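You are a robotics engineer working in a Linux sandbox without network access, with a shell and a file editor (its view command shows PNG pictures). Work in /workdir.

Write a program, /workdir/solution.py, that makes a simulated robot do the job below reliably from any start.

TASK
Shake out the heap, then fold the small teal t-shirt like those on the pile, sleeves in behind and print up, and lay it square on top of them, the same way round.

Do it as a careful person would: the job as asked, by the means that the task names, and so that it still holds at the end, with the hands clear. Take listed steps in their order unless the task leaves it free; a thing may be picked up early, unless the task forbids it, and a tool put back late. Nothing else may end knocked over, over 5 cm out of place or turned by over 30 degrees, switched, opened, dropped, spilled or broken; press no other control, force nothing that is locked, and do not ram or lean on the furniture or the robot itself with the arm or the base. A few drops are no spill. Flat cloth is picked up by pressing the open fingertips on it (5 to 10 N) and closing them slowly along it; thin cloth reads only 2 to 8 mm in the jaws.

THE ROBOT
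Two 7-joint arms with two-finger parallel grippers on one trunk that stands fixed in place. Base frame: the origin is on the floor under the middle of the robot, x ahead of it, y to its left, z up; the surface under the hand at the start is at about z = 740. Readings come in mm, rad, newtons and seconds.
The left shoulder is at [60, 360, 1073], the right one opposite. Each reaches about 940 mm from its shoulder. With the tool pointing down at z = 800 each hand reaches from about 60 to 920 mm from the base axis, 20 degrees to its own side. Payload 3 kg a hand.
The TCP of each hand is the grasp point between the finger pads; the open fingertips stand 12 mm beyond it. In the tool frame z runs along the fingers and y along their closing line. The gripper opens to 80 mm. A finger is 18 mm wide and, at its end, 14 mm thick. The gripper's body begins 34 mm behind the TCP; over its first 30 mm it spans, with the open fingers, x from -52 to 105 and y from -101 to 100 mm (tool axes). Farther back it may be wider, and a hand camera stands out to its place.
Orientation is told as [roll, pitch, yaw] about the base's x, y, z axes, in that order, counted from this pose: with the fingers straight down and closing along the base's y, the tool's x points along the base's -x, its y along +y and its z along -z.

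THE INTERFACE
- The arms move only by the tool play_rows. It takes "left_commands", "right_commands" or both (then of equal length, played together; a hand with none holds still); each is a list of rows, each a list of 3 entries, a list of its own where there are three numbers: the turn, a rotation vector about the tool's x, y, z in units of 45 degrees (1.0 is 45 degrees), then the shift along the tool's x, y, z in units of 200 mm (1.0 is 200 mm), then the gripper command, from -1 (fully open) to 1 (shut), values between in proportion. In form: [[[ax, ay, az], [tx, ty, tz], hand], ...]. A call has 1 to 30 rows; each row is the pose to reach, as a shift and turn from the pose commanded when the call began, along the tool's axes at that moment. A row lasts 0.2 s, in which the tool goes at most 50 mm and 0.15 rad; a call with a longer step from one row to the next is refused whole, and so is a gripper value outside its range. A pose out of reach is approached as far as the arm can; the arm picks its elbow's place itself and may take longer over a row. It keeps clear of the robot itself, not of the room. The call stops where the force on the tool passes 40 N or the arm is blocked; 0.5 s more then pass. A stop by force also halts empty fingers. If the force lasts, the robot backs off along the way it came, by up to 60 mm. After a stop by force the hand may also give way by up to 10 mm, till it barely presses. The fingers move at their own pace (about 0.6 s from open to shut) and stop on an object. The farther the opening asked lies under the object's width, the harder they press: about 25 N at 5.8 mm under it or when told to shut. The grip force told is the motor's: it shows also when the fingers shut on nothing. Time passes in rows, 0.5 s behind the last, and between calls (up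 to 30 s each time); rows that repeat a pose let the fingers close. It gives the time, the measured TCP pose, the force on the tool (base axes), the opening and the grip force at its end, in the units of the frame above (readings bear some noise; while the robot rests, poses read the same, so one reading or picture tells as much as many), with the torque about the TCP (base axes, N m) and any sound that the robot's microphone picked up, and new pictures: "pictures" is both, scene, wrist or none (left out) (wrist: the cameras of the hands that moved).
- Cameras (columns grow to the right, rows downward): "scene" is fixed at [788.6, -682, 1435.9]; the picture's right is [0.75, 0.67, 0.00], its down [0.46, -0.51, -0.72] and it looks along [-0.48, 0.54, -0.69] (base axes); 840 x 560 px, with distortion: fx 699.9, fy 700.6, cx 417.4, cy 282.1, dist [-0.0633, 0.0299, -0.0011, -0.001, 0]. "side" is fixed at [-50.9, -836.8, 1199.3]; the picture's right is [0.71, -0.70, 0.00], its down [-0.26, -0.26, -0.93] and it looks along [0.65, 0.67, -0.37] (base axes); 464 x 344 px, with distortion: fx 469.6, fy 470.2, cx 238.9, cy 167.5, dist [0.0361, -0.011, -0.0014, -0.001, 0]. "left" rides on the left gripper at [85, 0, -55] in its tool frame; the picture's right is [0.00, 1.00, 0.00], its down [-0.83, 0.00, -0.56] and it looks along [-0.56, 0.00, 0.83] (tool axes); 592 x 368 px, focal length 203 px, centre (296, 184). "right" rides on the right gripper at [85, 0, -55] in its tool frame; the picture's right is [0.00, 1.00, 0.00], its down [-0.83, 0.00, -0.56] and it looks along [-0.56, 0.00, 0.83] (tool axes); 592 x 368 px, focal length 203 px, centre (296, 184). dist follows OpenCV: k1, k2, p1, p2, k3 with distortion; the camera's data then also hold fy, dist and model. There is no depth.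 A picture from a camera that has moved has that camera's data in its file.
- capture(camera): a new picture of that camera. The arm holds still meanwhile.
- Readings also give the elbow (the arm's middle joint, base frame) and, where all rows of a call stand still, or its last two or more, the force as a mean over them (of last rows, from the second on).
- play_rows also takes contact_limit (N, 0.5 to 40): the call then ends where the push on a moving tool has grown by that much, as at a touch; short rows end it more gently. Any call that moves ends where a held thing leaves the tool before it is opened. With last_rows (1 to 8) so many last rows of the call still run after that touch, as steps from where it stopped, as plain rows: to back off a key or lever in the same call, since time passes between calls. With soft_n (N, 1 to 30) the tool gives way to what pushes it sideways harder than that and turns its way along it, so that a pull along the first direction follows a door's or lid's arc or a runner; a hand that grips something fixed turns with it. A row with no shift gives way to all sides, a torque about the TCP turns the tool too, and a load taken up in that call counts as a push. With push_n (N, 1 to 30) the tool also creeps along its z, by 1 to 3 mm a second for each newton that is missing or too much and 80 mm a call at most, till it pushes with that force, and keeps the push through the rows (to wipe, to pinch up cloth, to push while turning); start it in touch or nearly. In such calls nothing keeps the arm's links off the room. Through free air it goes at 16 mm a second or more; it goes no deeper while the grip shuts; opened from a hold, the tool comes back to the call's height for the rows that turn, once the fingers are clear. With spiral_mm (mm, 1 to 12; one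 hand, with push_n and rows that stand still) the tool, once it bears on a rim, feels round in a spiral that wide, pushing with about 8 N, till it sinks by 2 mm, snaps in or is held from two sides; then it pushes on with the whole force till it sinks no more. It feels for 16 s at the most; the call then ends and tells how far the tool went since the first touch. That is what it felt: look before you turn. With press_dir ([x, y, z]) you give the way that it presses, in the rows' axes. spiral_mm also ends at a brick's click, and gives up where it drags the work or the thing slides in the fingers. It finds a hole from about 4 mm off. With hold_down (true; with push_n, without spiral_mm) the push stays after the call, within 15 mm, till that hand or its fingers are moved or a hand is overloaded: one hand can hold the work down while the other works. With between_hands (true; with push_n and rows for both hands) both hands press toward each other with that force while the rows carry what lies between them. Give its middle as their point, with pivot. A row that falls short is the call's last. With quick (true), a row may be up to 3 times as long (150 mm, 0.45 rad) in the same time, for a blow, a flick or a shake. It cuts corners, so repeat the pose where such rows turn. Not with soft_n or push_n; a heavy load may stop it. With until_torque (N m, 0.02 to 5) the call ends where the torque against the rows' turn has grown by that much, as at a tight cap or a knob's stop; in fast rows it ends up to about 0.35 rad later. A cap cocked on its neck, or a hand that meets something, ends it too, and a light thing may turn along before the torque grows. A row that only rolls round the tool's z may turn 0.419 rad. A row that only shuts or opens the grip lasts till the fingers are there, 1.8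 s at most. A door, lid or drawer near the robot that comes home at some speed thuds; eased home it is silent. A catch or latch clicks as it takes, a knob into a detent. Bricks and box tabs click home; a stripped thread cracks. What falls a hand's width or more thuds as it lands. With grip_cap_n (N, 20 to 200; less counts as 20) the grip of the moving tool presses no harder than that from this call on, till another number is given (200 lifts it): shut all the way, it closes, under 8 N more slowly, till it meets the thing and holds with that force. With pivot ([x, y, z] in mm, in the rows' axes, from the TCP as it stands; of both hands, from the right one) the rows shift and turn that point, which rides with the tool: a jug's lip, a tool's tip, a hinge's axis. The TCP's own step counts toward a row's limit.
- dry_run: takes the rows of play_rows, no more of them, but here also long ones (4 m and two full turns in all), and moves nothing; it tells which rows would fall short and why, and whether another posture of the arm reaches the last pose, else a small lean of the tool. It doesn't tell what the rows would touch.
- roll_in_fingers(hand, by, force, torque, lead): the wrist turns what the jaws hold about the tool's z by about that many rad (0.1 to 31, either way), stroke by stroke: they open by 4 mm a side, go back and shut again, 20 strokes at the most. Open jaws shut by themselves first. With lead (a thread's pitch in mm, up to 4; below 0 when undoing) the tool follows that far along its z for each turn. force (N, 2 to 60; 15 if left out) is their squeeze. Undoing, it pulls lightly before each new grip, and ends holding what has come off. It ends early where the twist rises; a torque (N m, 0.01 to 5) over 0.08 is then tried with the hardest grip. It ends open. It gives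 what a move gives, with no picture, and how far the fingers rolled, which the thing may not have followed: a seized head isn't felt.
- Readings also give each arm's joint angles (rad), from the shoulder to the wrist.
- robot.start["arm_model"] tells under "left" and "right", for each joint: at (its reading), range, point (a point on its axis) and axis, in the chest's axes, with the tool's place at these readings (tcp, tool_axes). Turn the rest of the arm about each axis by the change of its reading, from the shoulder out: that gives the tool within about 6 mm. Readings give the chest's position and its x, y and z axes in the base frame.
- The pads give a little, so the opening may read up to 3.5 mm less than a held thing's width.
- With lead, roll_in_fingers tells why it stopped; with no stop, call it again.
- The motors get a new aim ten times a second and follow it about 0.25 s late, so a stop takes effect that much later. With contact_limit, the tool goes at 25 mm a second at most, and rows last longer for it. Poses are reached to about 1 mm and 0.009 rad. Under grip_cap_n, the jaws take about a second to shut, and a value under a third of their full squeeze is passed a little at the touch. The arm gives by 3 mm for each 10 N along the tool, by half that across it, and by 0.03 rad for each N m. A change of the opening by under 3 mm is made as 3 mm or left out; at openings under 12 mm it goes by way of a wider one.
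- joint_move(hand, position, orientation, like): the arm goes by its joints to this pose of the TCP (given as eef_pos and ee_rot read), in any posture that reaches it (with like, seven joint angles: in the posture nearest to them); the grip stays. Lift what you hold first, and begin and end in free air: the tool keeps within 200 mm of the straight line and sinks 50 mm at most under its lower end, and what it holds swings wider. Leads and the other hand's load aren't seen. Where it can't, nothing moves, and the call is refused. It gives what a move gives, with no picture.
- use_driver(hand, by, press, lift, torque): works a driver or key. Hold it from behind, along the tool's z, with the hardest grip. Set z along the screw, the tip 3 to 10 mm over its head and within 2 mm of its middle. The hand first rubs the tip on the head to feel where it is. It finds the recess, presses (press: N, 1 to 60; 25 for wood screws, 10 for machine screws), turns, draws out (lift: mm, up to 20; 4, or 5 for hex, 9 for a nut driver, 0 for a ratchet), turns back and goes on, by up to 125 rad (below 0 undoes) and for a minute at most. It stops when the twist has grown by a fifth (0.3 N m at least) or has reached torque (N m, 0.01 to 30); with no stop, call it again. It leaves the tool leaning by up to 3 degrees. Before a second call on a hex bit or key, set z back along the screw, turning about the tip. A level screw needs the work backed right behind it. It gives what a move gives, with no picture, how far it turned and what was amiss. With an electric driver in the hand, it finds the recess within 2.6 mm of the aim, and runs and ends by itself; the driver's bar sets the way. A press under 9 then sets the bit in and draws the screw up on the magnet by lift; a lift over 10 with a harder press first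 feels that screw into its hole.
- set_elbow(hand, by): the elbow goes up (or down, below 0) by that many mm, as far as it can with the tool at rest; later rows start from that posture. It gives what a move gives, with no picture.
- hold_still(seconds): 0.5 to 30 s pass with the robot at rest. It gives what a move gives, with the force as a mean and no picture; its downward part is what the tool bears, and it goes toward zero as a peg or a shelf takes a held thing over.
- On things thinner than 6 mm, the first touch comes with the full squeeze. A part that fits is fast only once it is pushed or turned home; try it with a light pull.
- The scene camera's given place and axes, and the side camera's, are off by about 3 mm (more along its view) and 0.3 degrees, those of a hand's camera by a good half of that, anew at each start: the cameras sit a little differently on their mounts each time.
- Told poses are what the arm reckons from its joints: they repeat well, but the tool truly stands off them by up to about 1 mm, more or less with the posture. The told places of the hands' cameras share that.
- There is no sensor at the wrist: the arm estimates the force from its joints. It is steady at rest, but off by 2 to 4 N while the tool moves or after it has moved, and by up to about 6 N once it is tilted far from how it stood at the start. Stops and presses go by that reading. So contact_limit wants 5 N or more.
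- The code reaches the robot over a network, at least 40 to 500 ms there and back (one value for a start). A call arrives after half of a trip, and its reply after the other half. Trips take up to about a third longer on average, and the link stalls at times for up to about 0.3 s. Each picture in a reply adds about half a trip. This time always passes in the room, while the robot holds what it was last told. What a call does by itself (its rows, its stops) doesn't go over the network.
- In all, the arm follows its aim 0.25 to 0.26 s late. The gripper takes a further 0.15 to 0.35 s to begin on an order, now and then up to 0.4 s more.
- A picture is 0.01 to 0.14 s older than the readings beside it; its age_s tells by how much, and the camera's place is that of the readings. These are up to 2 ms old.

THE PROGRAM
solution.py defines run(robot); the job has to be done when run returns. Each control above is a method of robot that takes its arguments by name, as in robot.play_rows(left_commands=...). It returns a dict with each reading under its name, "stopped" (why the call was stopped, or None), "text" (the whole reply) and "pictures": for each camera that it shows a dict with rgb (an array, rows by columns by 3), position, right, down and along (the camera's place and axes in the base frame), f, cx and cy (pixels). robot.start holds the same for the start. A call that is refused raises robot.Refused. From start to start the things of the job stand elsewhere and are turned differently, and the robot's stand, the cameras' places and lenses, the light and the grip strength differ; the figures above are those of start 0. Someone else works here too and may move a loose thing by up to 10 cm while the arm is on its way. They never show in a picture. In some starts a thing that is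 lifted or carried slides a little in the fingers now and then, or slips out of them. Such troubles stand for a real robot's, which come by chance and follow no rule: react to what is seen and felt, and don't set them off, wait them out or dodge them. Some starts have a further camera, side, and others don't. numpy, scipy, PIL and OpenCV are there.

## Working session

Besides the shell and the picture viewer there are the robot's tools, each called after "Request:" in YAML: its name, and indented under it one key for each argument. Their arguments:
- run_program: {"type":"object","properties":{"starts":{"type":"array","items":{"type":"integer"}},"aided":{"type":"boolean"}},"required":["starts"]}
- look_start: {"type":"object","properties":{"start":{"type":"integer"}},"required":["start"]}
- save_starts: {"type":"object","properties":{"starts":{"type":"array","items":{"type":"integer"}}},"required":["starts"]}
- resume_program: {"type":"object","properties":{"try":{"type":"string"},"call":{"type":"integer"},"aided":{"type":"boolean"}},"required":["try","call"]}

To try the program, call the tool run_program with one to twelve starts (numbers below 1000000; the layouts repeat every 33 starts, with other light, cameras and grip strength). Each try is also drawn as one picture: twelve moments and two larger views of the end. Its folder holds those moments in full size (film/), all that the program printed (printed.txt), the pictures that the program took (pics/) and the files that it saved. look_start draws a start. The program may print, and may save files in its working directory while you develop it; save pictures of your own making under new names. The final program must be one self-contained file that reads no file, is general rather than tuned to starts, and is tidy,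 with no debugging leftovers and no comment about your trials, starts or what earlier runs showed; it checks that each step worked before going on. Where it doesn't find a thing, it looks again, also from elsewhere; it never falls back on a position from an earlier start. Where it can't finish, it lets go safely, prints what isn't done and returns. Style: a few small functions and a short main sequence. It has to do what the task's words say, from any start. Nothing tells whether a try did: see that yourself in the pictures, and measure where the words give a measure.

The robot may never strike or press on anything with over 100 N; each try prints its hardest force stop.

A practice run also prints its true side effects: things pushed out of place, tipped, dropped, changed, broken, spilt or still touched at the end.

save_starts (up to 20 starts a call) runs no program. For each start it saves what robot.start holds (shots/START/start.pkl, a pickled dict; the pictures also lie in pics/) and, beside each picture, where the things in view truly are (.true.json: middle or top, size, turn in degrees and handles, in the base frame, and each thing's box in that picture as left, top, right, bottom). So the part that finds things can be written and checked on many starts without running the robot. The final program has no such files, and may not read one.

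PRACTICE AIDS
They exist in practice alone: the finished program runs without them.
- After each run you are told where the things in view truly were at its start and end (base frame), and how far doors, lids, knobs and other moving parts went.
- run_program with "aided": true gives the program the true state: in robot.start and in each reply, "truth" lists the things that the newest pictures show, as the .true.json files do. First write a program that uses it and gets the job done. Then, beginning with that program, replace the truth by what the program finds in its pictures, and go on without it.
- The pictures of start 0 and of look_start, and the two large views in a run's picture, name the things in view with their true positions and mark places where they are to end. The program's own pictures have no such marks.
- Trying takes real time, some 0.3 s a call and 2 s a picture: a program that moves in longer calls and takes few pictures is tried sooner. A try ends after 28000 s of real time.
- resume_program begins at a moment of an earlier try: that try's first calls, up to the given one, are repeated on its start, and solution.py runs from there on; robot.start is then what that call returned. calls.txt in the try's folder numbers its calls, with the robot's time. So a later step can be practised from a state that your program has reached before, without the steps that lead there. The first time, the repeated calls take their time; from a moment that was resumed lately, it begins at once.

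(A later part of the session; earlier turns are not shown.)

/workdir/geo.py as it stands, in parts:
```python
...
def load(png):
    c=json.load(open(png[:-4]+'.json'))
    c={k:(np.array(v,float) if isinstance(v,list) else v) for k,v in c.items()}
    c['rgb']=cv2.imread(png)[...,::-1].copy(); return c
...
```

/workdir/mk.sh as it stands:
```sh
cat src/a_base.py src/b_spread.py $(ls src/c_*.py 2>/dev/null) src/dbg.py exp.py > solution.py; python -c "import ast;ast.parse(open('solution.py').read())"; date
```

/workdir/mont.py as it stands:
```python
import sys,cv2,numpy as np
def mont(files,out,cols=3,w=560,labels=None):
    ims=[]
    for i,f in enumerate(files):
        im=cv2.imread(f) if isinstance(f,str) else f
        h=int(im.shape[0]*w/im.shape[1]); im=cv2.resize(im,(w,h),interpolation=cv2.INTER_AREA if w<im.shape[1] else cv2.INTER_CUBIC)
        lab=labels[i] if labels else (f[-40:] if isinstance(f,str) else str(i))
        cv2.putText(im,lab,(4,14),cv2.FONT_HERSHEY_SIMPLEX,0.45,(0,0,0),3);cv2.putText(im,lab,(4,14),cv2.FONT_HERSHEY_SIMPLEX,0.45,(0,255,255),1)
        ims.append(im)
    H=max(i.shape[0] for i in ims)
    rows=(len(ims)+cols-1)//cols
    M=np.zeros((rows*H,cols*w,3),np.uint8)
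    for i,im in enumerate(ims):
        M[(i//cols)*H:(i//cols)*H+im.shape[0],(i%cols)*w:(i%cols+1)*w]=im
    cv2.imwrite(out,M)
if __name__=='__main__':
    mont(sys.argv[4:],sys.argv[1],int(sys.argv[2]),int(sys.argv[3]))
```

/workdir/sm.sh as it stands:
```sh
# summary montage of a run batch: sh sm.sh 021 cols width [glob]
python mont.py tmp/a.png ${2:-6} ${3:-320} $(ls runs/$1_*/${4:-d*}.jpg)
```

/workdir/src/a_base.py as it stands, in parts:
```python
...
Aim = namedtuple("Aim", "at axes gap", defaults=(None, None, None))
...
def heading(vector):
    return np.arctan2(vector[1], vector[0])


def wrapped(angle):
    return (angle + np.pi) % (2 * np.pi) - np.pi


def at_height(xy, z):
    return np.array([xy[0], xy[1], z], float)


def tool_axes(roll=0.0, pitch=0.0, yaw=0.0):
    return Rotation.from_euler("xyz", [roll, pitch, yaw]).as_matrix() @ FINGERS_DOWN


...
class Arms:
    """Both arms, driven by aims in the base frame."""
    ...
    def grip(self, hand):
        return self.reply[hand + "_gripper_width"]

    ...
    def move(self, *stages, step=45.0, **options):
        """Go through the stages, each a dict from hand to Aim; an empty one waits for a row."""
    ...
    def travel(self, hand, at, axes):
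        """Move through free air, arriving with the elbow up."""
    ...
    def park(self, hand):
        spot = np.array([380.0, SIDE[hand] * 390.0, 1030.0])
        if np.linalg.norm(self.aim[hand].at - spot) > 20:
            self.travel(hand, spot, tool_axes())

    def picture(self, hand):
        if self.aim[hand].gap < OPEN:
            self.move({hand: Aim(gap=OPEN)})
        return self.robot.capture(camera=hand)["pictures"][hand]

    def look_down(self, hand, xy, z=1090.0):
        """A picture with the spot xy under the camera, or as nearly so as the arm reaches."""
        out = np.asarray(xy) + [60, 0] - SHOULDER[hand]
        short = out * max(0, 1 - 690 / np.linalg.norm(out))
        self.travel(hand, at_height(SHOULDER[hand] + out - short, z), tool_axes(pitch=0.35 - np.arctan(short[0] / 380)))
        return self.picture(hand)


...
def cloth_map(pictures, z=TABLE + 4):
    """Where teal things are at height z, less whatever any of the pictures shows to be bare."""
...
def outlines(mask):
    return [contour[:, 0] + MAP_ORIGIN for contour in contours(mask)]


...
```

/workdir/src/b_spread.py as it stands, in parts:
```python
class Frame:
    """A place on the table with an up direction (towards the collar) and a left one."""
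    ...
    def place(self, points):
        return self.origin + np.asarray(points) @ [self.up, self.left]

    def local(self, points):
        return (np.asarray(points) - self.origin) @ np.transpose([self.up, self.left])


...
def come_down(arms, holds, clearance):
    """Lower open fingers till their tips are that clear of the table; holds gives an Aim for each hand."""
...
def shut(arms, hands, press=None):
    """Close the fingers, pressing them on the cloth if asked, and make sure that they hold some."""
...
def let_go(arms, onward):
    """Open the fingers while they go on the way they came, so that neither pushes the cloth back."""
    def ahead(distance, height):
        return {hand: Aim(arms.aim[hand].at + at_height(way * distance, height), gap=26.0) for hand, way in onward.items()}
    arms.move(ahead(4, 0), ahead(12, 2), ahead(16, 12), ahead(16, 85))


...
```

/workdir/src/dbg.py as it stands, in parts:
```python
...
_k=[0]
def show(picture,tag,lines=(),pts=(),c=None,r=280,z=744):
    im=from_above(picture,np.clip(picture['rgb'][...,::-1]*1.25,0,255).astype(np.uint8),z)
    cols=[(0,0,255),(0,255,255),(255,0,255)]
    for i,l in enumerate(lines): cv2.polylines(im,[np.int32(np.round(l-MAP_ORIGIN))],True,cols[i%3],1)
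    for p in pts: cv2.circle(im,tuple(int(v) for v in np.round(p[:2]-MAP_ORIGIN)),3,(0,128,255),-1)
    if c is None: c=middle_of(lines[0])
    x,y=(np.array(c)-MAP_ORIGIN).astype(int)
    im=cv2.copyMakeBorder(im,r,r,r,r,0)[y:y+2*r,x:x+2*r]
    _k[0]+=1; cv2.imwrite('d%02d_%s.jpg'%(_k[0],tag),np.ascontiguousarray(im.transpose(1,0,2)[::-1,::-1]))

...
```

View /workdir/tmp/a.png

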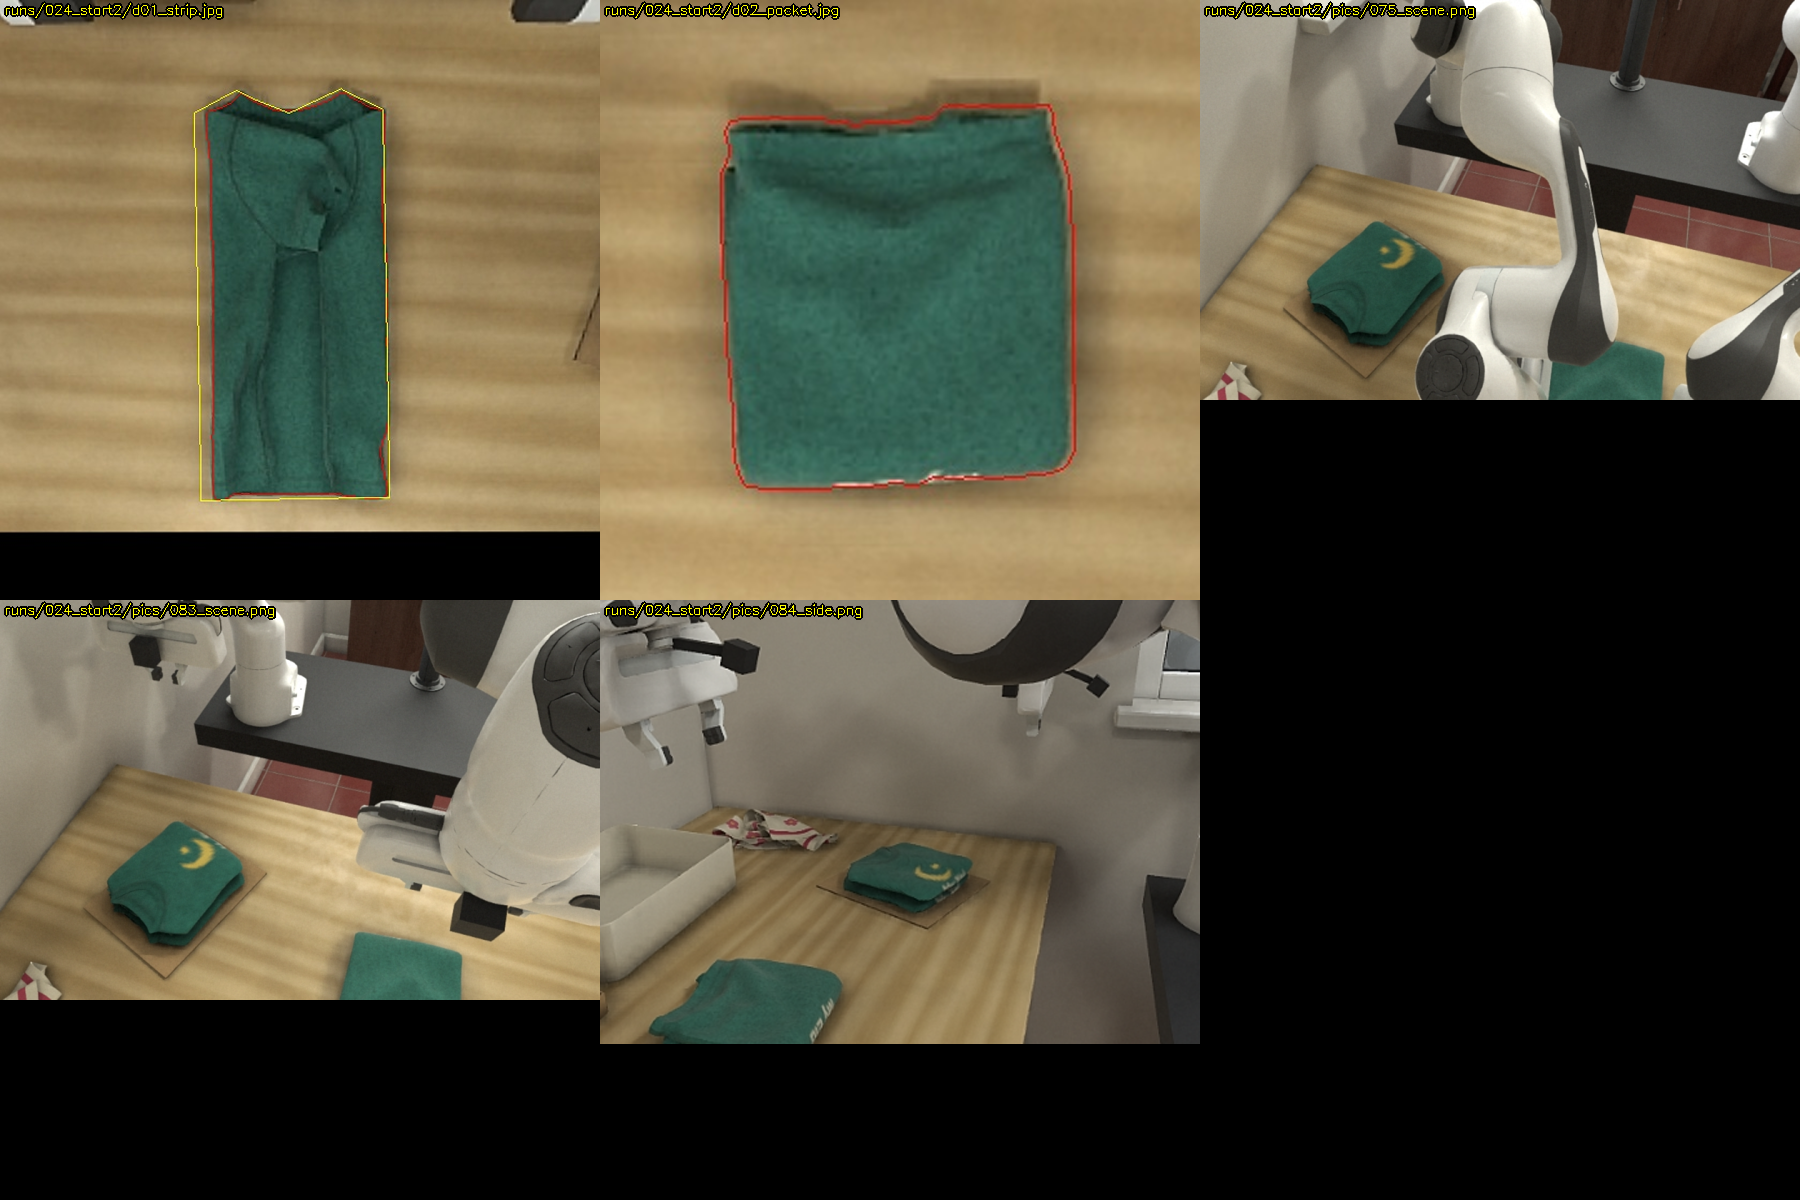

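```bash
cd /workdir; cat > common.py <<'E'

def edge_of(half):
    corners = np.vstack([half, half[-2::-1] * [1, -1], half[:1]])
    return np.vstack([np.linspace(a, b, max(1,int(np.linalg.norm(b - a) / 5)), endpoint=False)
                      for a, b in zip(corners, corners[1:])])
HALF_STRIP=np.array([[0,88],[362,88],[382,49],[360,0]],float)
HALF_PACKET=np.array([[-94,78],[-84,86],[68,86],[95,48],[85,0]],float)
class T0(Table):
    def __init__(s,arms,front,lane,pile,at):
        s.arms=arms; s.front=front; s.lane=lane; s.hem=front+35; s.shirt_at=np.array(at,float)
        s.pile=Frame(pile[:2],np.radians(pile[2]+90)).place(edge_of(HALF_PACKET))
def save(p,tag,gain=1.4):
    _k[0]+=1; cv2.imwrite('d%02d_%s.jpg'%(_k[0],tag),np.clip(p['rgb'][...,::-1]*gain,0,255).astype(np.uint8))
def snap(arms,cam,tag,box=None):
    p=dict(arms.robot.capture(camera=cam)['pictures'][cam])
    if box: p['rgb']=p['rgb'][box[1]:box[3],box[0]:box[2]]
    save(p,tag)
def variant(n):
    f='/tmp/variant'; k=int(open(f).read()) if os.path.exists(f) else 0
    open(f,'w').write(str(k+1)); return k%n
E
cat > exp2.py <<'E'
def transfer(arms,packet,pile,w=40,inside=8,force=8,tilt=0.0,tilt2=0.6,end=-86,zr=812):
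    h='right'
    arms.park('left')
    spot=packet.place([inside,0]); axes=tool_axes(roll=-tilt,yaw=packet.angle+np.pi/2)
    print('z',axes[:,2])
    arms.travel(h,at_height(spot,880),axes)
    come_down(arms,{h:Aim(spot,axes,w)},5)
    shut(arms,[h],force); print('grip',arms.grip(h),arms.aim[h].at)
    snap(arms,'side','gripped',(0,170,260,344))
    up=[{h:Aim(at_height(packet.place([inside+190*(1-np.cos(a)),0]),755+190*np.sin(a)),tool_axes(roll=-tilt*np.cos(a),yaw=packet.angle+np.pi/2))} for a in (0.3,0.6,0.9)]
    arms.move(*up,{h:Aim(at_height(packet.place([110,0]),1010),tool_axes(yaw=packet.angle+np.pi/2))},{})
    snap(arms,'side','hang',(0,100,260,344))
    s=pile.place([100,0]); mid=(arms.aim[h].at[:2]+s)/2; yaw=pile.angle-np.pi/2
    arms.move({h:Aim(at_height(mid,1015),tool_axes(yaw=(packet.angle+pile.angle)/2))},{h:Aim(at_height(s,1005),tool_axes(yaw=yaw))},{},{})
    snap(arms,'side','over',(130,50,400,260))
    path=[{h:Aim(at_height(pile.place([100-(100-end)*np.sin(a),0]),zr+(975-zr)*np.cos(a)),tool_axes(roll=-tilt2*np.sin(a),yaw=yaw))} for a in np.linspace(0,np.pi/2,7)]
    arms.move(*path[:4],step=25); snap(arms,'side','half',(130,50,400,260))
    arms.move(*path[4:],{},step=25); snap(arms,'side','laid',(130,90,400,260)); print('z',arms.aim[h].axes[:,2],arms.grip(h))
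    let_go(arms,{h:-pile.up})

def judge(arms,pile,tag):
    p=arms.look_down('right',pile.origin,1000)
    o=max(outlines(cloth_map([p],800)),key=area_of); own=pile.local(o); print(own.min(0).round(),own.max(0).round())
    show(p,tag,[o,pile.place(edge_of(HALF_PACKET))],z=800,r=150)
    snap(arms,'side',tag,(170,130,340,260)); snap(arms,'scene',tag,(60,260,420,560))

@guarded
def run(robot):
    arms=Arms(robot); table=T0(arms,326,60,(575,-331,-109),(650,60))
    pile=Frame([576,-330],np.radians(-19.5)); packet=Frame([562,63],0.02)
    V=[dict(),dict(w=50,inside=6,tilt=0.5,force=6),dict(w=26,inside=2,force=6)][variant(3)]; print(V)
    transfer(arms,packet,pile,**V)
    judge(arms,pile,'end')
E
cat common.py exp2.py > exp.py; rm -f /tmp/variant; sh mk.sh
```

```text
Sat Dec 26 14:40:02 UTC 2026
```

Request:
resume_program:
  try: "024_start2"
  call: 58
  aided: true

```text
start 2: the program ran to its end; ended at 177 s after 19 calls; force stops 0; side effects: none; picture: runs/025_start2/film.png
truly, at the start (base frame, mm): small teal t-shirt middle [627.0, -49.0, 774.0], its own corners (two of the hem, then the upper outer ends) [[723.0, -16.0, 743.0], [631.0, -14.0, 741.0], [557.0, 23.0, 744.0], [661.0, -145.0, 741.0]], the middle of its top edge [532.0, -90.0, 751.0], 23% lying open; folded teal t-shirt middle [575.0, -331.0, 774.0], turned -109.0 degrees; folded teal t-shirt middle [579.0, -328.0, 754.0], turned -111.0 degrees; shirt board middle [581.0, -329.0, 742.0], turned -110.0 degrees
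truly, at the end (base frame, mm): small teal t-shirt middle [560.0, -333.0, 800.0], its own corners (two of the hem, then the upper outer ends) [[638.0, -307.0, 791.0], [585.0, -437.0, 773.0], [625.0, -315.0, 804.0], [589.0, -393.0, 801.0]], the middle of its top edge [632.0, -375.0, 787.0], 27% lying open; folded teal t-shirt middle [575.0, -331.0, 774.0], turned -109.0 degrees; folded teal t-shirt middle [579.0, -328.0, 754.0], turned -111.0 degrees; shirt board middle [581.0, -329.0, 742.0], turned -110.0 degrees; flowered tea towel middle [904.0, -441.0, 760.0], its own corners [[1024.0, -444.0, 741.0], [942.0, -388.0, 741.0], [788.0, -488.0, 741.0], [873.0, -387.0, 769.0]], 17% lying open
{}
z [ 0.  0. -1.]
grip 3.3 [570.3  64.8 757.3]
  [5] t=156 [641.0, 66.0, 754.0] top 786.0 open 0.23 [[737, 36, 753], [732, 98, 746], [656, 40, 767], [656, 116, 752]]
  [7] t=159 [664.0, 70.0, 894.0] top 1005.0 open 0.12 [[707, 40, 789], [658, 139, 806], [676, 34, 847], [634, 104, 861]]
  [9] t=165 [668.0, -370.0, 887.0] top 1000.0 open 0.13 [[634, -308, 790], [629, -430, 800], [663, -330, 836], [670, -412, 847]]
  [11] t=168 [589.0, -343.0, 835.0] top 923.0 open 0.2 [[636, -308, 789], [587, -436, 775], [645, -322, 805], [601, -395, 802]]
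  [13] t=170 [561.0, -333.0, 797.0] top 832.0 open 0.27 [[637, -307, 790], [586, -438, 773], [625, -317, 800], [590, -391, 800]]
z [-0.53225542  0.18848153 -0.82533561] 3.0
[-113. -108.] [87. 85.]
```

```bash
cd /workdir; sh sm.sh 025 4 450
```

```text
(no output)
```

View /workdir/tmp/a.png

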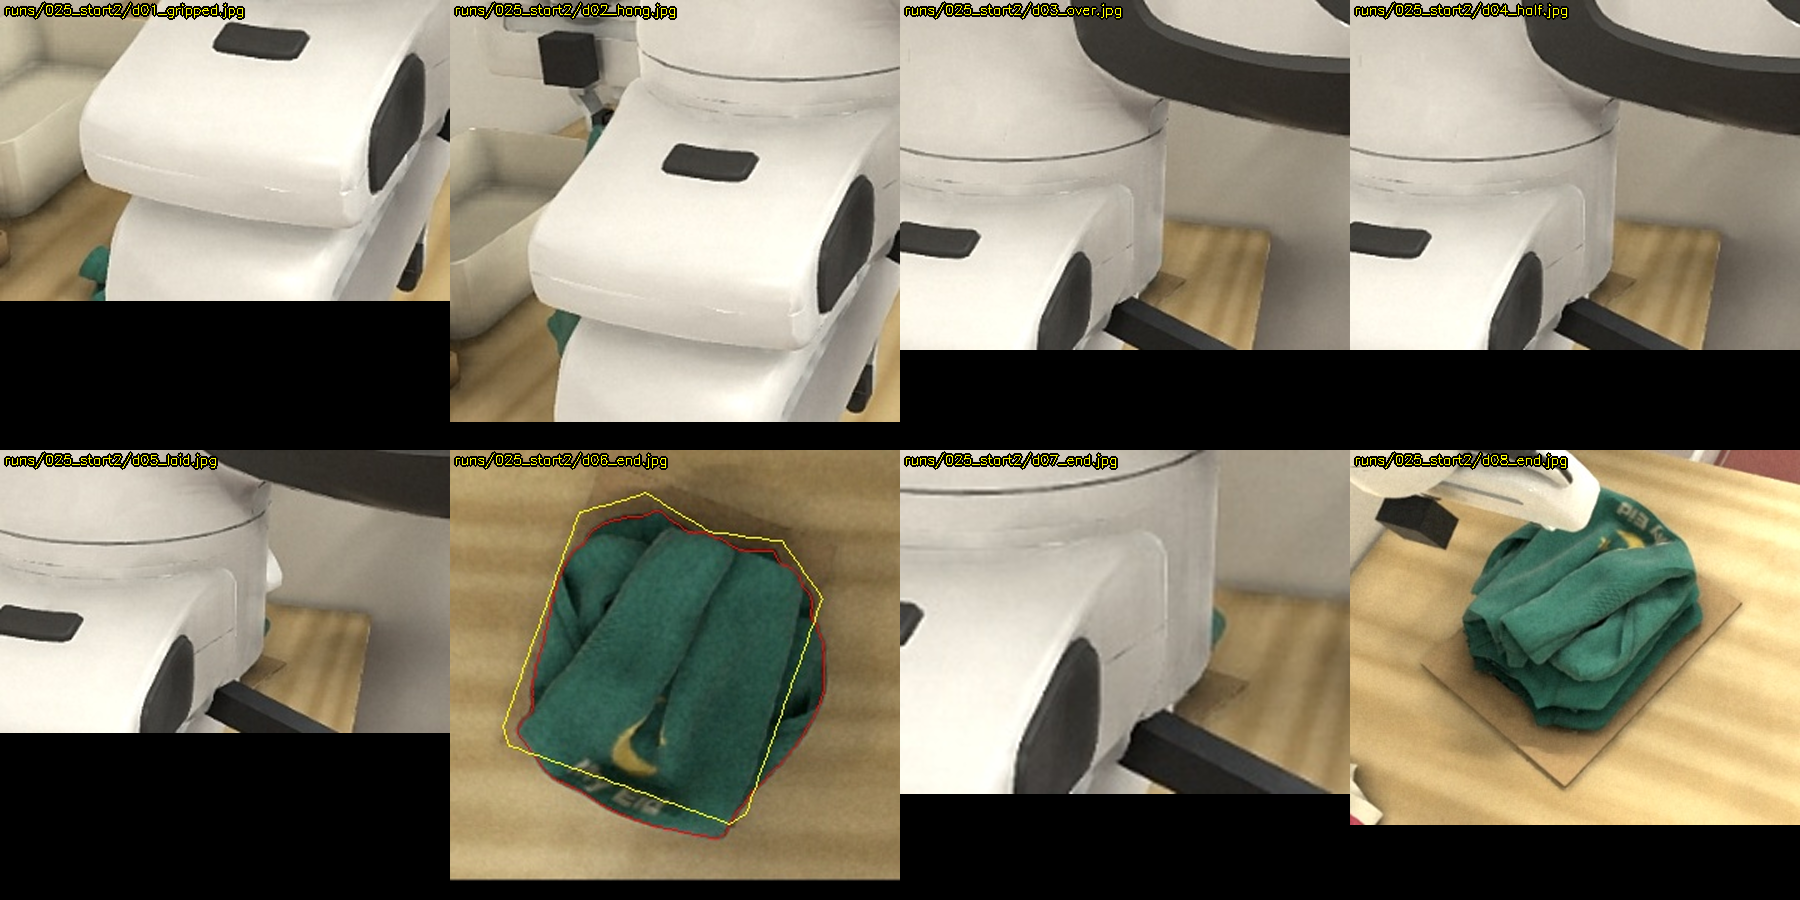

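```bash
cd /workdir; python - <<'E'
import glob,json,numpy as np
for st in range(33):
    T=[]
    for f in glob.glob(f'shots/{st}/pics/*.true.json'): T+=json.load(open(f))['things']
    p=[x for x in T if x['name'].startswith('folded')]
    h=[x for x in T if x['name'].startswith('small')]
    if not p: print(st,'?', h[0]['centre'] if h else ''); continue
    c=np.array(p[0]['centre'][:2]); d=np.radians(p[0]['yaw']+90); up=np.array([np.cos(d),np.sin(d)]); le=np.array([-up[1],up[0]])
    L=np.array([60,360]);R=np.array([60,-360])
    print(st,c,int(p[0]['yaw']+90),'L near-left',int(np.linalg.norm(c-95*up+85*le-L)),'L far-left',int(np.linalg.norm(c+95*up+85*le-L)),'R far',int(np.linalg.norm(c+100*up-R)),'heap',h[0]['centre'][:2] if h else '')
E
```

```text
0 [ 430. -768.] 4 L near-left 1083 L far-left 1133 R far 617 heap [437.0, -487.0]
1 [ 667. -420.] 13 L near-left 872 L far-left 959 R far 705 heap [639.0, -127.0]
2 [ 575. -331.] -19 L near-left 735 L far-left 900 R far 609 heap [627.0, -49.0]
3 [ 557. -368.] 18 L near-left 776 L far-left 834 R far 592 heap [492.0, -82.0]
4 [ 632. -472.] -8 L near-left 882 L far-left 1019 R far 682 heap [725.0, -239.0]
5 [ 626. -581.] -9 L near-left 972 L far-left 1101 R far 705 heap [572.0, -291.0]
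6 [ 402. -331.] 14 L near-left 671 L far-left 716 R far 442 heap [497.0, -69.0]
7 [ 602. -294.] 6 L near-left 726 L far-left 840 R far 645 heap [688.0, -91.0]
8 [ 424. -776.] -32 L near-left 1065 L far-left 1217 R far 649 heap [468.0, -481.0]
9 ? [493.0, -446.0, 774.0]
10 [ 517. -422.] 3 L near-left 787 L far-left 882 R far 559 heap [446.0, -111.0]
11 [ 522. -323.] -21 L near-left 698 L far-left 862 R far 555 heap [497.0, -75.0]
12 [ 583. -328.] -20 L near-left 738 L far-left 906 R far 616 heap [616.0, -64.0]
13 [ 555. -304.] 1 L near-left 704 L far-left 824 R far 597 heap [617.0, -76.0]
14 [ 543. -388.] 4 L near-left 771 L far-left 870 R far 583 heap [566.0, -187.0]
15 [ 460. -734.] -4 L near-left 1049 L far-left 1132 R far 628 heap [447.0, -481.0]
16 [ 700. -492.] 24 L near-left 964 L far-left 1010 R far 737 heap [737.0, -220.0]
17 [ 499. -430.] 8 L near-left 792 L far-left 866 R far 540 heap [400.0, -168.0]
18 ? [693.0, -97.0, 774.0]
19 [ 611. -417.] -30 L near-left 831 L far-left 1010 R far 646 heap [644.0, -130.0]
20 [ 679. -404.] -11 L near-left 855 L far-left 1009 R far 719 heap [630.0, -130.0]
21 [ 576. -337.] -4 L near-left 741 L far-left 873 R far 615 heap [508.0, -84.0]
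22 [ 510. -351.] -14 L near-left 714 L far-left 860 R far 547 heap [505.0, -82.0]
23 [ 390. -425.] 2 L near-left 740 L far-left 814 R far 434 heap [511.0, -203.0]
24 [ 596. -381.] 10 L near-left 798 L far-left 888 R far 634 heap [647.0, -108.0]
25 [ 648. -491.] 19 L near-left 929 L far-left 984 R far 689 heap [677.0, -170.0]
26 [ 480. -607.] 33 L near-left 992 L far-left 958 R far 539 heap [528.0, -339.0]
27 [ 425. -349.] 21 L near-left 707 L far-left 730 R far 460 heap [470.0, -83.0]
28 [ 601. -353.] 17 L near-left 784 L far-left 856 R far 637 heap [494.0, -58.0]
29 [ 493. -361.] 11 L near-left 731 L far-left 802 R far 531 heap [540.0, -131.0]
30 [ 527. -679.] -17 L near-left 1012 L far-left 1144 R far 661 heap [491.0, -365.0]
31 [ 521. -471.] -19 L near-left 822 L far-left 972 R far 573 heap [564.0, -188.0]
32 [ 629. -376.] -35 L near-left 816 L far-left 1001 R far 655 heap [604.0, -57.0]
```

```bash
cd /workdir; cat > exp2.py <<'E'
def watch(arms):
    arms.travel('left',np.array([330,210,930.]),tool_axes(pitch=-0.35,yaw=np.radians(-50))@Rotation.from_rotvec([0,0,np.pi]).as_matrix()) if 0 else None
def transfer(arms,packet,pile,g,n,L,w=40,force=8,tilt2=0.6,zr=812,flip=0,over=0):
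    h='right'; g=np.array(g,float); n=np.array(n,float)/np.linalg.norm(n); m=np.array([1,-1])
    arms.travel('left',np.array([520,560,1050.]),tool_axes())
    yaw0=packet.angle+heading(n)+np.pi/2+flip*np.pi; yaw0=wrapped(yaw0-0.7)+0.7
    turn=wrapped(pile.angle+heading(n*m)-(packet.angle+heading(-n))+1.5)-1.5
    print('yaw',yaw0,turn)
    axes=tool_axes(yaw=yaw0); spot=packet.place(g)
    arms.travel(h,at_height(spot,880),axes)
    come_down(arms,{h:Aim(spot,axes,w)},5)
    shut(arms,[h],force); print('grip',arms.grip(h),arms.aim[h].at)
    snap(arms,'side','gripped',(0,170,260,344))
    up=[{h:Aim(at_height(packet.place(g+n*L*(1-np.cos(a))),755+L*np.sin(a)))} for a in (0.3,0.6,0.9)]
    arms.move(*up,{h:Aim(at_height(packet.place(g+n*L*0.6),820+L))},{})
    snap(arms,'side','hang',(0,100,260,344))
    s=pile.place((g+n*(L+over))*m); mid=(arms.aim[h].at[:2]+s)/2; yaw=yaw0+turn
    arms.move({h:Aim(at_height(mid,825+L),tool_axes(yaw=yaw0+turn/2))},{h:Aim(at_height(s,815+L),tool_axes(yaw=yaw))},{},{})
    snap(arms,'side','over',(130,50,400,260))
    way=-(n*m)@[pile.up,pile.left]; hinge=np.array([-way[1],way[0],0])
    path=[{h:Aim(at_height(s+way*(L+over)*np.sin(a),zr+(785+L-zr)*np.cos(a)),Rotation.from_rotvec(hinge*tilt2*np.sin(a)).as_matrix()@tool_axes(yaw=yaw))} for a in np.linspace(0,np.pi/2,7)]
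    arms.move(*path[:4],step=25); snap(arms,'side','half',(130,50,400,260))
    arms.move(*path[4:],{},step=25); snap(arms,'side','laid',(130,90,400,260)); print('z',arms.aim[h].axes[:,2],arms.grip(h))
    let_go(arms,{h:way})

def judge(arms,pile,tag):
    p=arms.look_down('right',pile.origin,1000)
    o=max(outlines(cloth_map([p],800)),key=area_of); own=pile.local(o); print(own.min(0).round(),own.max(0).round())
    show(p,tag,[o,pile.place(edge_of(HALF_PACKET))],z=800,r=150)
    snap(arms,'side',tag,(170,130,340,260)); snap(arms,'scene',tag,(60,260,420,560))

@guarded
def run(robot):
    arms=Arms(robot); table=T0(arms,326,60,(575,-331,-109),(650,60))
    pile=Frame([576,-330],np.radians(-19.5)); packet=Frame([655,62],0.02)
    V=[dict(g=(0,76),n=(0,-1),L=165),dict(g=(-80,72),n=(1,-0.9),L=230),dict(g=(-73,0),n=(1,0),L=175,w=60,force=10),dict(g=(0,-72),n=(0,1),L=165,flip=1)][variant(4)]; print(V)
    transfer(arms,packet,pile,**V)
    judge(arms,pile,'end')
E
cat common.py exp2.py > exp.py; rm -f /tmp/variant; sh mk.sh; cat runs/025_start2/pics/*side.json | head -c 400
```

```text
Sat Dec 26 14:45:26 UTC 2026
{"position": [298.8, 600.6, 1242.3], "right": [-0.9583, -0.2858, 0.0], "down": [-0.1027, 0.3445, -0.9331], "along": [0.2666, -0.8942, -0.3595], "f": 469.6, "cx": 238.9, "cy": 167.5, "fy": 470.2, "dist": [0.0361, -0.011, -0.0014, -0.001, 0], "model": "radial", "age_s": 0.044}{"position": [298.8, 600.6, 1242.3], "right": [-0.9583, -0.2858, 0.0], "down": [-0.1027, 0.3445, -0.9331], "along": [0.2666, 
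```

Request:
resume_program:
  try: "024_start2"
  call: 58
  aided: true

```text
start 2: the program ran to its end; ended at 172 s after 19 calls; force stops 0; side effects: none; picture: runs/026_start2/film.png
truly, at the start (base frame, mm): small teal t-shirt middle [627.0, -49.0, 774.0], its own corners (two of the hem, then the upper outer ends) [[723.0, -16.0, 743.0], [631.0, -14.0, 741.0], [557.0, 23.0, 744.0], [661.0, -145.0, 741.0]], the middle of its top edge [532.0, -90.0, 751.0], 23% lying open; folded teal t-shirt middle [575.0, -331.0, 774.0], turned -109.0 degrees; folded teal t-shirt middle [579.0, -328.0, 754.0], turned -111.0 degrees; shirt board middle [581.0, -329.0, 742.0], turned -110.0 degrees
truly, at the end (base frame, mm): small teal t-shirt middle [580.0, -310.0, 789.0], its own corners (two of the hem, then the upper outer ends) [[694.0, -266.0, 761.0], [640.0, -400.0, 799.0], [604.0, -309.0, 790.0], [657.0, -153.0, 750.0]], the middle of its top edge [656.0, -332.0, 791.0], 35% lying open; folded teal t-shirt middle [575.0, -331.0, 774.0], turned -109.0 degrees; folded teal t-shirt middle [579.0, -328.0, 754.0], turned -111.0 degrees; shirt board middle [581.0, -329.0, 742.0], turned -110.0 degrees; flowered tea towel middle [904.0, -441.0, 760.0], its own corners [[1024.0, -444.0, 741.0], [942.0, -388.0, 741.0], [788.0, -488.0, 741.0], [873.0, -387.0, 769.0]], 17% lying open
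{'g': (0, 76), 'n': (0, -1), 'L': 165}
yaw 0.02000000000000024 -0.360339204138894
grip 4.8 [655.2 138.3 762. ]
  [5] t=156 [651.0, 80.0, 753.0] top 784.0 open 0.24 [[750, 50, 753], [742, 114, 747], [668, 54, 766], [666, 129, 742]]
  [7] t=159 [656.0, 34.0, 871.0] top 988.0 open 0.12 [[734, 34, 768], [732, 58, 925], [673, 15, 860], [713, -3, 741]]
  [9] t=162 [611.0, -230.0, 865.0] top 983.0 open 0.15 [[691, -272, 766], [685, -261, 919], [618, -262, 853], [674, -145, 749]]
  [11] t=164 [589.0, -288.0, 824.0] top 912.0 open 0.26 [[692, -269, 756], [652, -369, 854], [605, -299, 805], [665, -147, 750]]
  [13] t=166 [581.0, -310.0, 790.0] top 836.0 open 0.33 [[694, -265, 762], [639, -400, 800], [603, -309, 790], [657, -153, 750]]
z [ 0.18848153  0.53225542 -0.82533561] 4.8
  [17] t=172 [580.0, -310.0, 789.0] top 825.0 open 0.35 [[694, -266, 761], [640, -400, 799], [604, -309, 790], [657, -153, 750]]
[ -91. -102.] [ 90. 170.]
```

Request:
resume_program:
  try: "024_start2"
  call: 58
  aided: true

```text
start 2: the program ran to its end; ended at 176 s after 19 calls; force stops 0; side effects: none; picture: runs/027_start2/film.png
truly, at the start (base frame, mm): small teal t-shirt middle [627.0, -49.0, 774.0], its own corners (two of the hem, then the upper outer ends) [[723.0, -16.0, 743.0], [631.0, -14.0, 741.0], [557.0, 23.0, 744.0], [661.0, -145.0, 741.0]], the middle of its top edge [532.0, -90.0, 751.0], 23% lying open; folded teal t-shirt middle [575.0, -331.0, 774.0], turned -109.0 degrees; folded teal t-shirt middle [579.0, -328.0, 754.0], turned -111.0 degrees; shirt board middle [581.0, -329.0, 742.0], turned -110.0 degrees
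truly, at the end (base frame, mm): small teal t-shirt middle [575.0, -321.0, 799.0], its own corners (two of the hem, then the upper outer ends) [[688.0, -296.0, 777.0], [598.0, -364.0, 786.0], [604.0, -285.0, 805.0], [598.0, -217.0, 741.0]], the middle of its top edge [647.0, -341.0, 790.0], 28% lying open; folded teal t-shirt middle [575.0, -331.0, 774.0], turned -109.0 degrees; folded teal t-shirt middle [579.0, -328.0, 754.0], turned -111.0 degrees; shirt board middle [581.0, -329.0, 742.0], turned -110.0 degrees; flowered tea towel middle [904.0, -441.0, 760.0], its own corners [[1024.0, -444.0, 741.0], [942.0, -388.0, 741.0], [788.0, -488.0, 741.0], [873.0, -387.0, 769.0]], 17% lying open
{'g': (-80, 72), 'n': (1, -0.9), 'L': 230}
yaw 0.85798122500839 -2.0363016541556744
grip 4.1 [574.8 132.1 760.7]
  [5] t=155 [641.0, 74.0, 753.0] top 783.0 open 0.25 [[738, 46, 753], [729, 106, 748], [657, 47, 767], [656, 124, 752]]
  [7] t=158 [672.0, 33.0, 909.0] top 1040.0 open 0.15 [[683, 54, 789], [704, 78, 873], [670, 25, 875], [656, -54, 747]]
  [9] t=163 [680.0, -276.0, 900.0] top 1035.0 open 0.16 [[699, -301, 781], [701, -328, 866], [677, -268, 867], [601, -218, 741]]
  [11] t=166 [595.0, -310.0, 835.0] top 946.0 open 0.21 [[690, -300, 772], [600, -364, 788], [612, -283, 809], [599, -218, 741]]
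  [13] t=168 [575.0, -320.0, 798.0] top 842.0 open 0.28 [[687, -296, 777], [599, -364, 786], [604, -285, 805], [598, -217, 741]]
z [ 0.52170984  0.21596289 -0.82533561] 3.3
[-96. -92.] [ 94. 127.]
```

Request:
resume_program:
  try: "024_start2"
  call: 58
  aided: true

```text
start 2: the program ran to its end; ended at 177 s after 19 calls; force stops 0; side effects: none; picture: runs/028_start2/film.png
truly, at the start (base frame, mm): small teal t-shirt middle [627.0, -49.0, 774.0], its own corners (two of the hem, then the upper outer ends) [[723.0, -16.0, 743.0], [631.0, -14.0, 741.0], [557.0, 23.0, 744.0], [661.0, -145.0, 741.0]], the middle of its top edge [532.0, -90.0, 751.0], 23% lying open; folded teal t-shirt middle [575.0, -331.0, 774.0], turned -109.0 degrees; folded teal t-shirt middle [579.0, -328.0, 754.0], turned -111.0 degrees; shirt board middle [581.0, -329.0, 742.0], turned -110.0 degrees
truly, at the end (base frame, mm): small teal t-shirt middle [555.0, -324.0, 803.0], its own corners (two of the hem, then the upper outer ends) [[627.0, -303.0, 789.0], [621.0, -376.0, 790.0], [584.0, -282.0, 808.0], [565.0, -382.0, 814.0]], the middle of its top edge [638.0, -366.0, 786.0], 25% lying open; folded teal t-shirt middle [575.0, -331.0, 774.0], turned -109.0 degrees; folded teal t-shirt middle [579.0, -328.0, 754.0], turned -111.0 degrees; shirt board middle [581.0, -329.0, 742.0], turned -110.0 degrees; flowered tea towel middle [904.0, -441.0, 760.0], its own corners [[1024.0, -444.0, 741.0], [942.0, -388.0, 741.0], [788.0, -488.0, 741.0], [873.0, -387.0, 769.0]], 17% lying open
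{'g': (-73, 0), 'n': (1, 0), 'L': 175, 'w': 60, 'force': 10}
yaw 1.5907963267948968 -3.501931857728687
grip 4.8 [584.8  61.5 759.3]
  [5] t=156 [633.0, 65.0, 754.0] top 785.0 open 0.23 [[726, 35, 754], [723, 96, 745], [644, 39, 764], [647, 115, 752]]
  [7] t=159 [693.0, 60.0, 915.0] top 1000.0 open 0.12 [[724, 8, 837], [719, 79, 824], [713, 27, 913], [682, 103, 890]]
  [9] t=166 [668.0, -362.0, 907.0] top 996.0 open 0.11 [[663, -312, 825], [635, -378, 812], [665, -324, 901], [661, -405, 885]]
  [11] t=168 [587.0, -333.0, 848.0] top 928.0 open 0.17 [[627, -302, 788], [628, -375, 789], [591, -289, 823], [591, -383, 830]]
  [13] t=170 [558.0, -325.0, 803.0] top 840.0 open 0.23 [[627, -304, 789], [621, -376, 792], [583, -283, 808], [564, -381, 814]]
z [ 0.53225542 -0.18848153 -0.82533561] 4.1
  [17] t=176 [555.0, -324.0, 803.0] top 835.0 open 0.25 [[627, -303, 789], [621, -376, 790], [584, -282, 808], [565, -382, 814]]
[-111.  -91.] [95. 81.]
```

```bash
cd /workdir; python mont.py tmp/a.png 7 280 $(ls runs/02[678]_*/d0[2-8]*.jpg)
```

```text
(no output)
```

View /workdir/tmp/a.png

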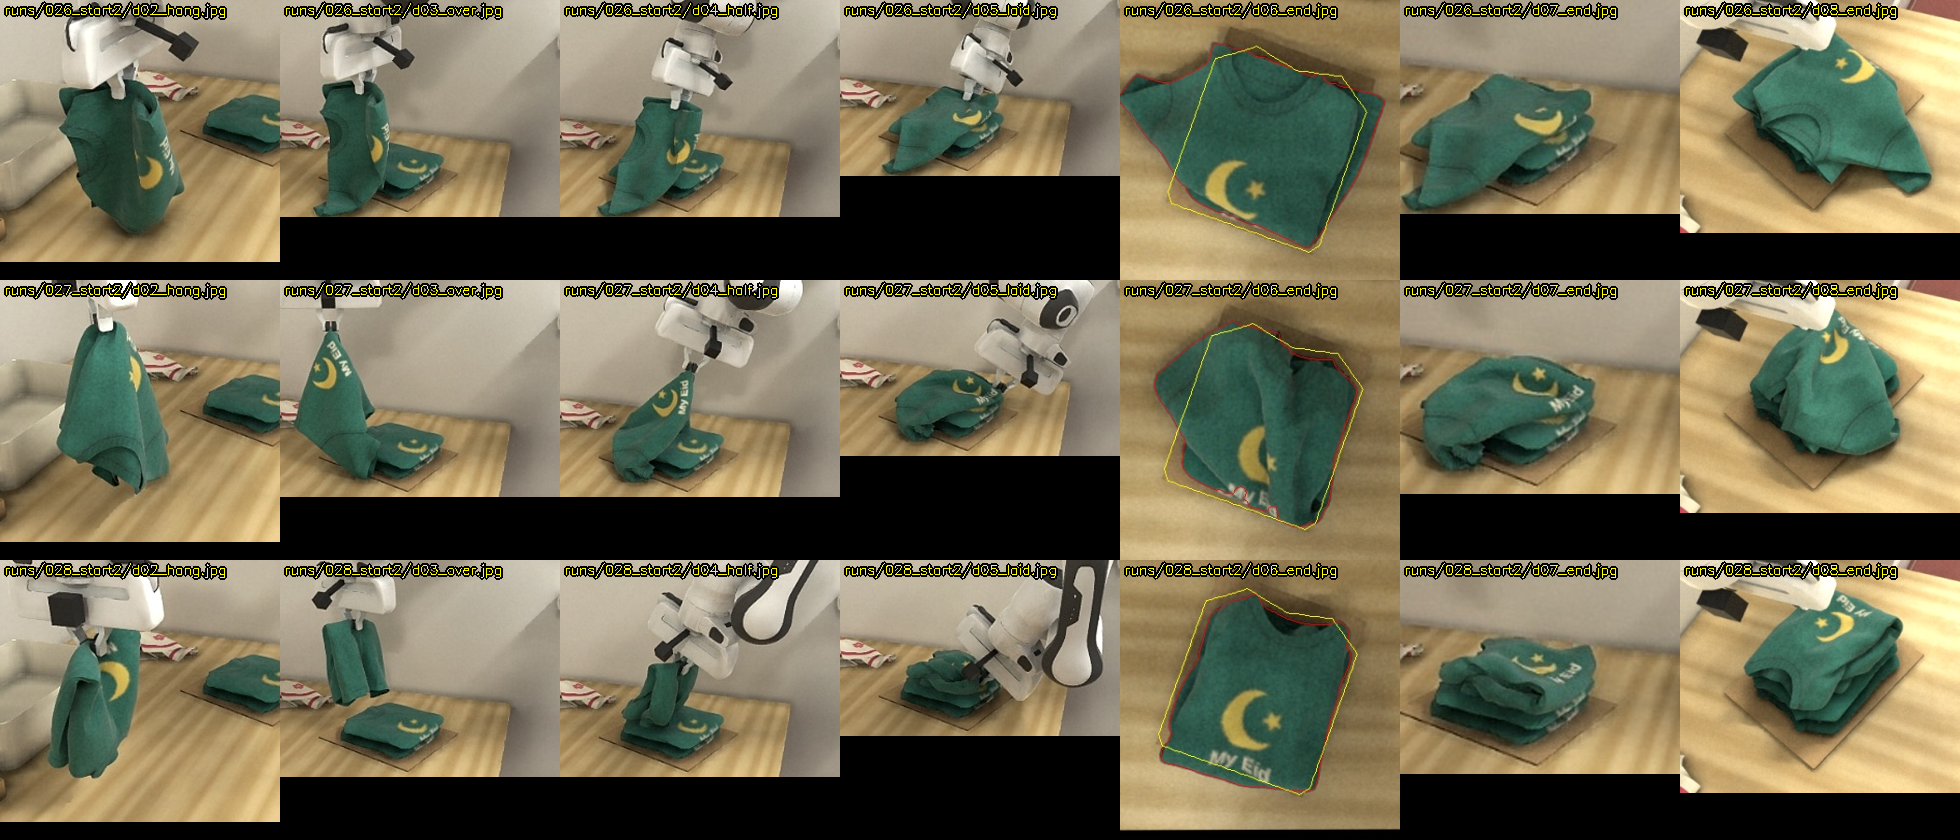

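```bash
cd /workdir; tail -5 runs/028_start2/calls.txt; cat > exp3.py <<'E'
def around(arms,pile,tag):
    c=pile.origin
    arms.travel('right',at_height(pile.place([-30,-95]),880),tool_axes(pitch=0.0,yaw=pile.angle+np.pi/2)@Rotation.from_rotvec([0,-0.45,0]).as_matrix())
    save(arms.picture('right'),tag)
def judge(arms,pile,tag):
    p=arms.look_down('right',pile.origin,1000)
    o=max(outlines(cloth_map([p],800)),key=area_of); own=pile.local(o); print(own.min(0).round(),own.max(0).round())
    show(p,tag,[o,pile.place(edge_of(HALF_PACKET))],z=800,r=150)
    snap(arms,'side',tag,(170,130,340,260)); snap(arms,'scene',tag,(60,260,420,560))
@guarded
def run(robot):
    arms=Arms(robot); h='right'
    pile=Frame([576,-330],np.radians(-19.5))
    judge(arms,pile,'before')
    ax=tool_axes(yaw=pile.angle+np.pi/2)
    for p in ([-70,62],[-70,-62],[20,62],[20,-62],[0,0]):
        s=pile.place(p)
        arms.move({h:Aim(at_height(s,870),ax,40.0)},{h:Aim(at_height(s,830))})
        arms.move({h:Aim(at_height(s,785))},contact_limit=12); print(arms.aim[h].at,arms.reply['right_contact_force'])
        snap(arms,'side','press',(170,130,340,260))
        arms.move({h:Aim(at_height(s,870))})
    judge(arms,pile,'after')
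E
cat common.py exp3.py > exp.py; sh mk.sh
```

```text
73 175.3 s joint_move
74 176.5 s play_rows
75 176.6 s capture
76 176.8 s capture
77 177.0 s capture
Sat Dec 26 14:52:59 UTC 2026
```

Request:
resume_program:
  try: "028_start2"
  call: 75
  aided: true

```text
start 2: the program ran to its end; ended at 211 s after 30 calls; force stops 0; side effects: none; picture: runs/029_start2/film.png
truly, at the start (base frame, mm): small teal t-shirt middle [627.0, -49.0, 774.0], its own corners (two of the hem, then the upper outer ends) [[723.0, -16.0, 743.0], [631.0, -14.0, 741.0], [557.0, 23.0, 744.0], [661.0, -145.0, 741.0]], the middle of its top edge [532.0, -90.0, 751.0], 23% lying open; folded teal t-shirt middle [575.0, -331.0, 774.0], turned -109.0 degrees; folded teal t-shirt middle [579.0, -328.0, 754.0], turned -111.0 degrees; shirt board middle [581.0, -329.0, 742.0], turned -110.0 degrees
truly, at the end (base frame, mm): small teal t-shirt middle [555.0, -324.0, 798.0], its own corners (two of the hem, then the upper outer ends) [[627.0, -300.0, 786.0], [623.0, -379.0, 789.0], [585.0, -283.0, 804.0], [565.0, -382.0, 808.0]], the middle of its top edge [645.0, -367.0, 786.0], 26% lying open; folded teal t-shirt middle [576.0, -331.0, 774.0], turned -109.0 degrees; folded teal t-shirt middle [579.0, -328.0, 754.0], turned -111.0 degrees; shirt board middle [581.0, -329.0, 742.0], turned -110.0 degrees; flowered tea towel middle [904.0, -441.0, 760.0], its own corners [[1024.0, -444.0, 741.0], [942.0, -388.0, 741.0], [788.0, -488.0, 741.0], [873.0, -387.0, 769.0]], 17% lying open
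  [3] t=178 [555.0, -324.0, 803.0] top 835.0 open 0.25 [[627, -303, 789], [621, -376, 790], [584, -282, 808], [565, -382, 814]]
[-111.  -91.] [94. 81.]
[ 532.  -247.5  806.6] [0.2, 1.6, 2.9]
[ 489.9 -364.9  805.5] [-1.3, 0.2, 2.7]
  [12] t=189 [554.0, -323.0, 799.0] top 829.0 open 0.26 [[627, -302, 788], [620, -378, 789], [584, -281, 805], [563, -381, 809]]
[ 614.8 -279.4  809.3] [1.6, -2.1, 1.2]
[ 574.9 -394.1  806.7] [0.8, -2.0, 3.0]
[ 575.8 -330.1  808. ] [0.7, -2.2, 2.2]
[-112.  -91.] [96. 80.]
```

```bash
cd /workdir; python mont.py tmp/a.png 4 460 $(ls runs/029_*/d*.jpg)
```

```text
(no output)
```

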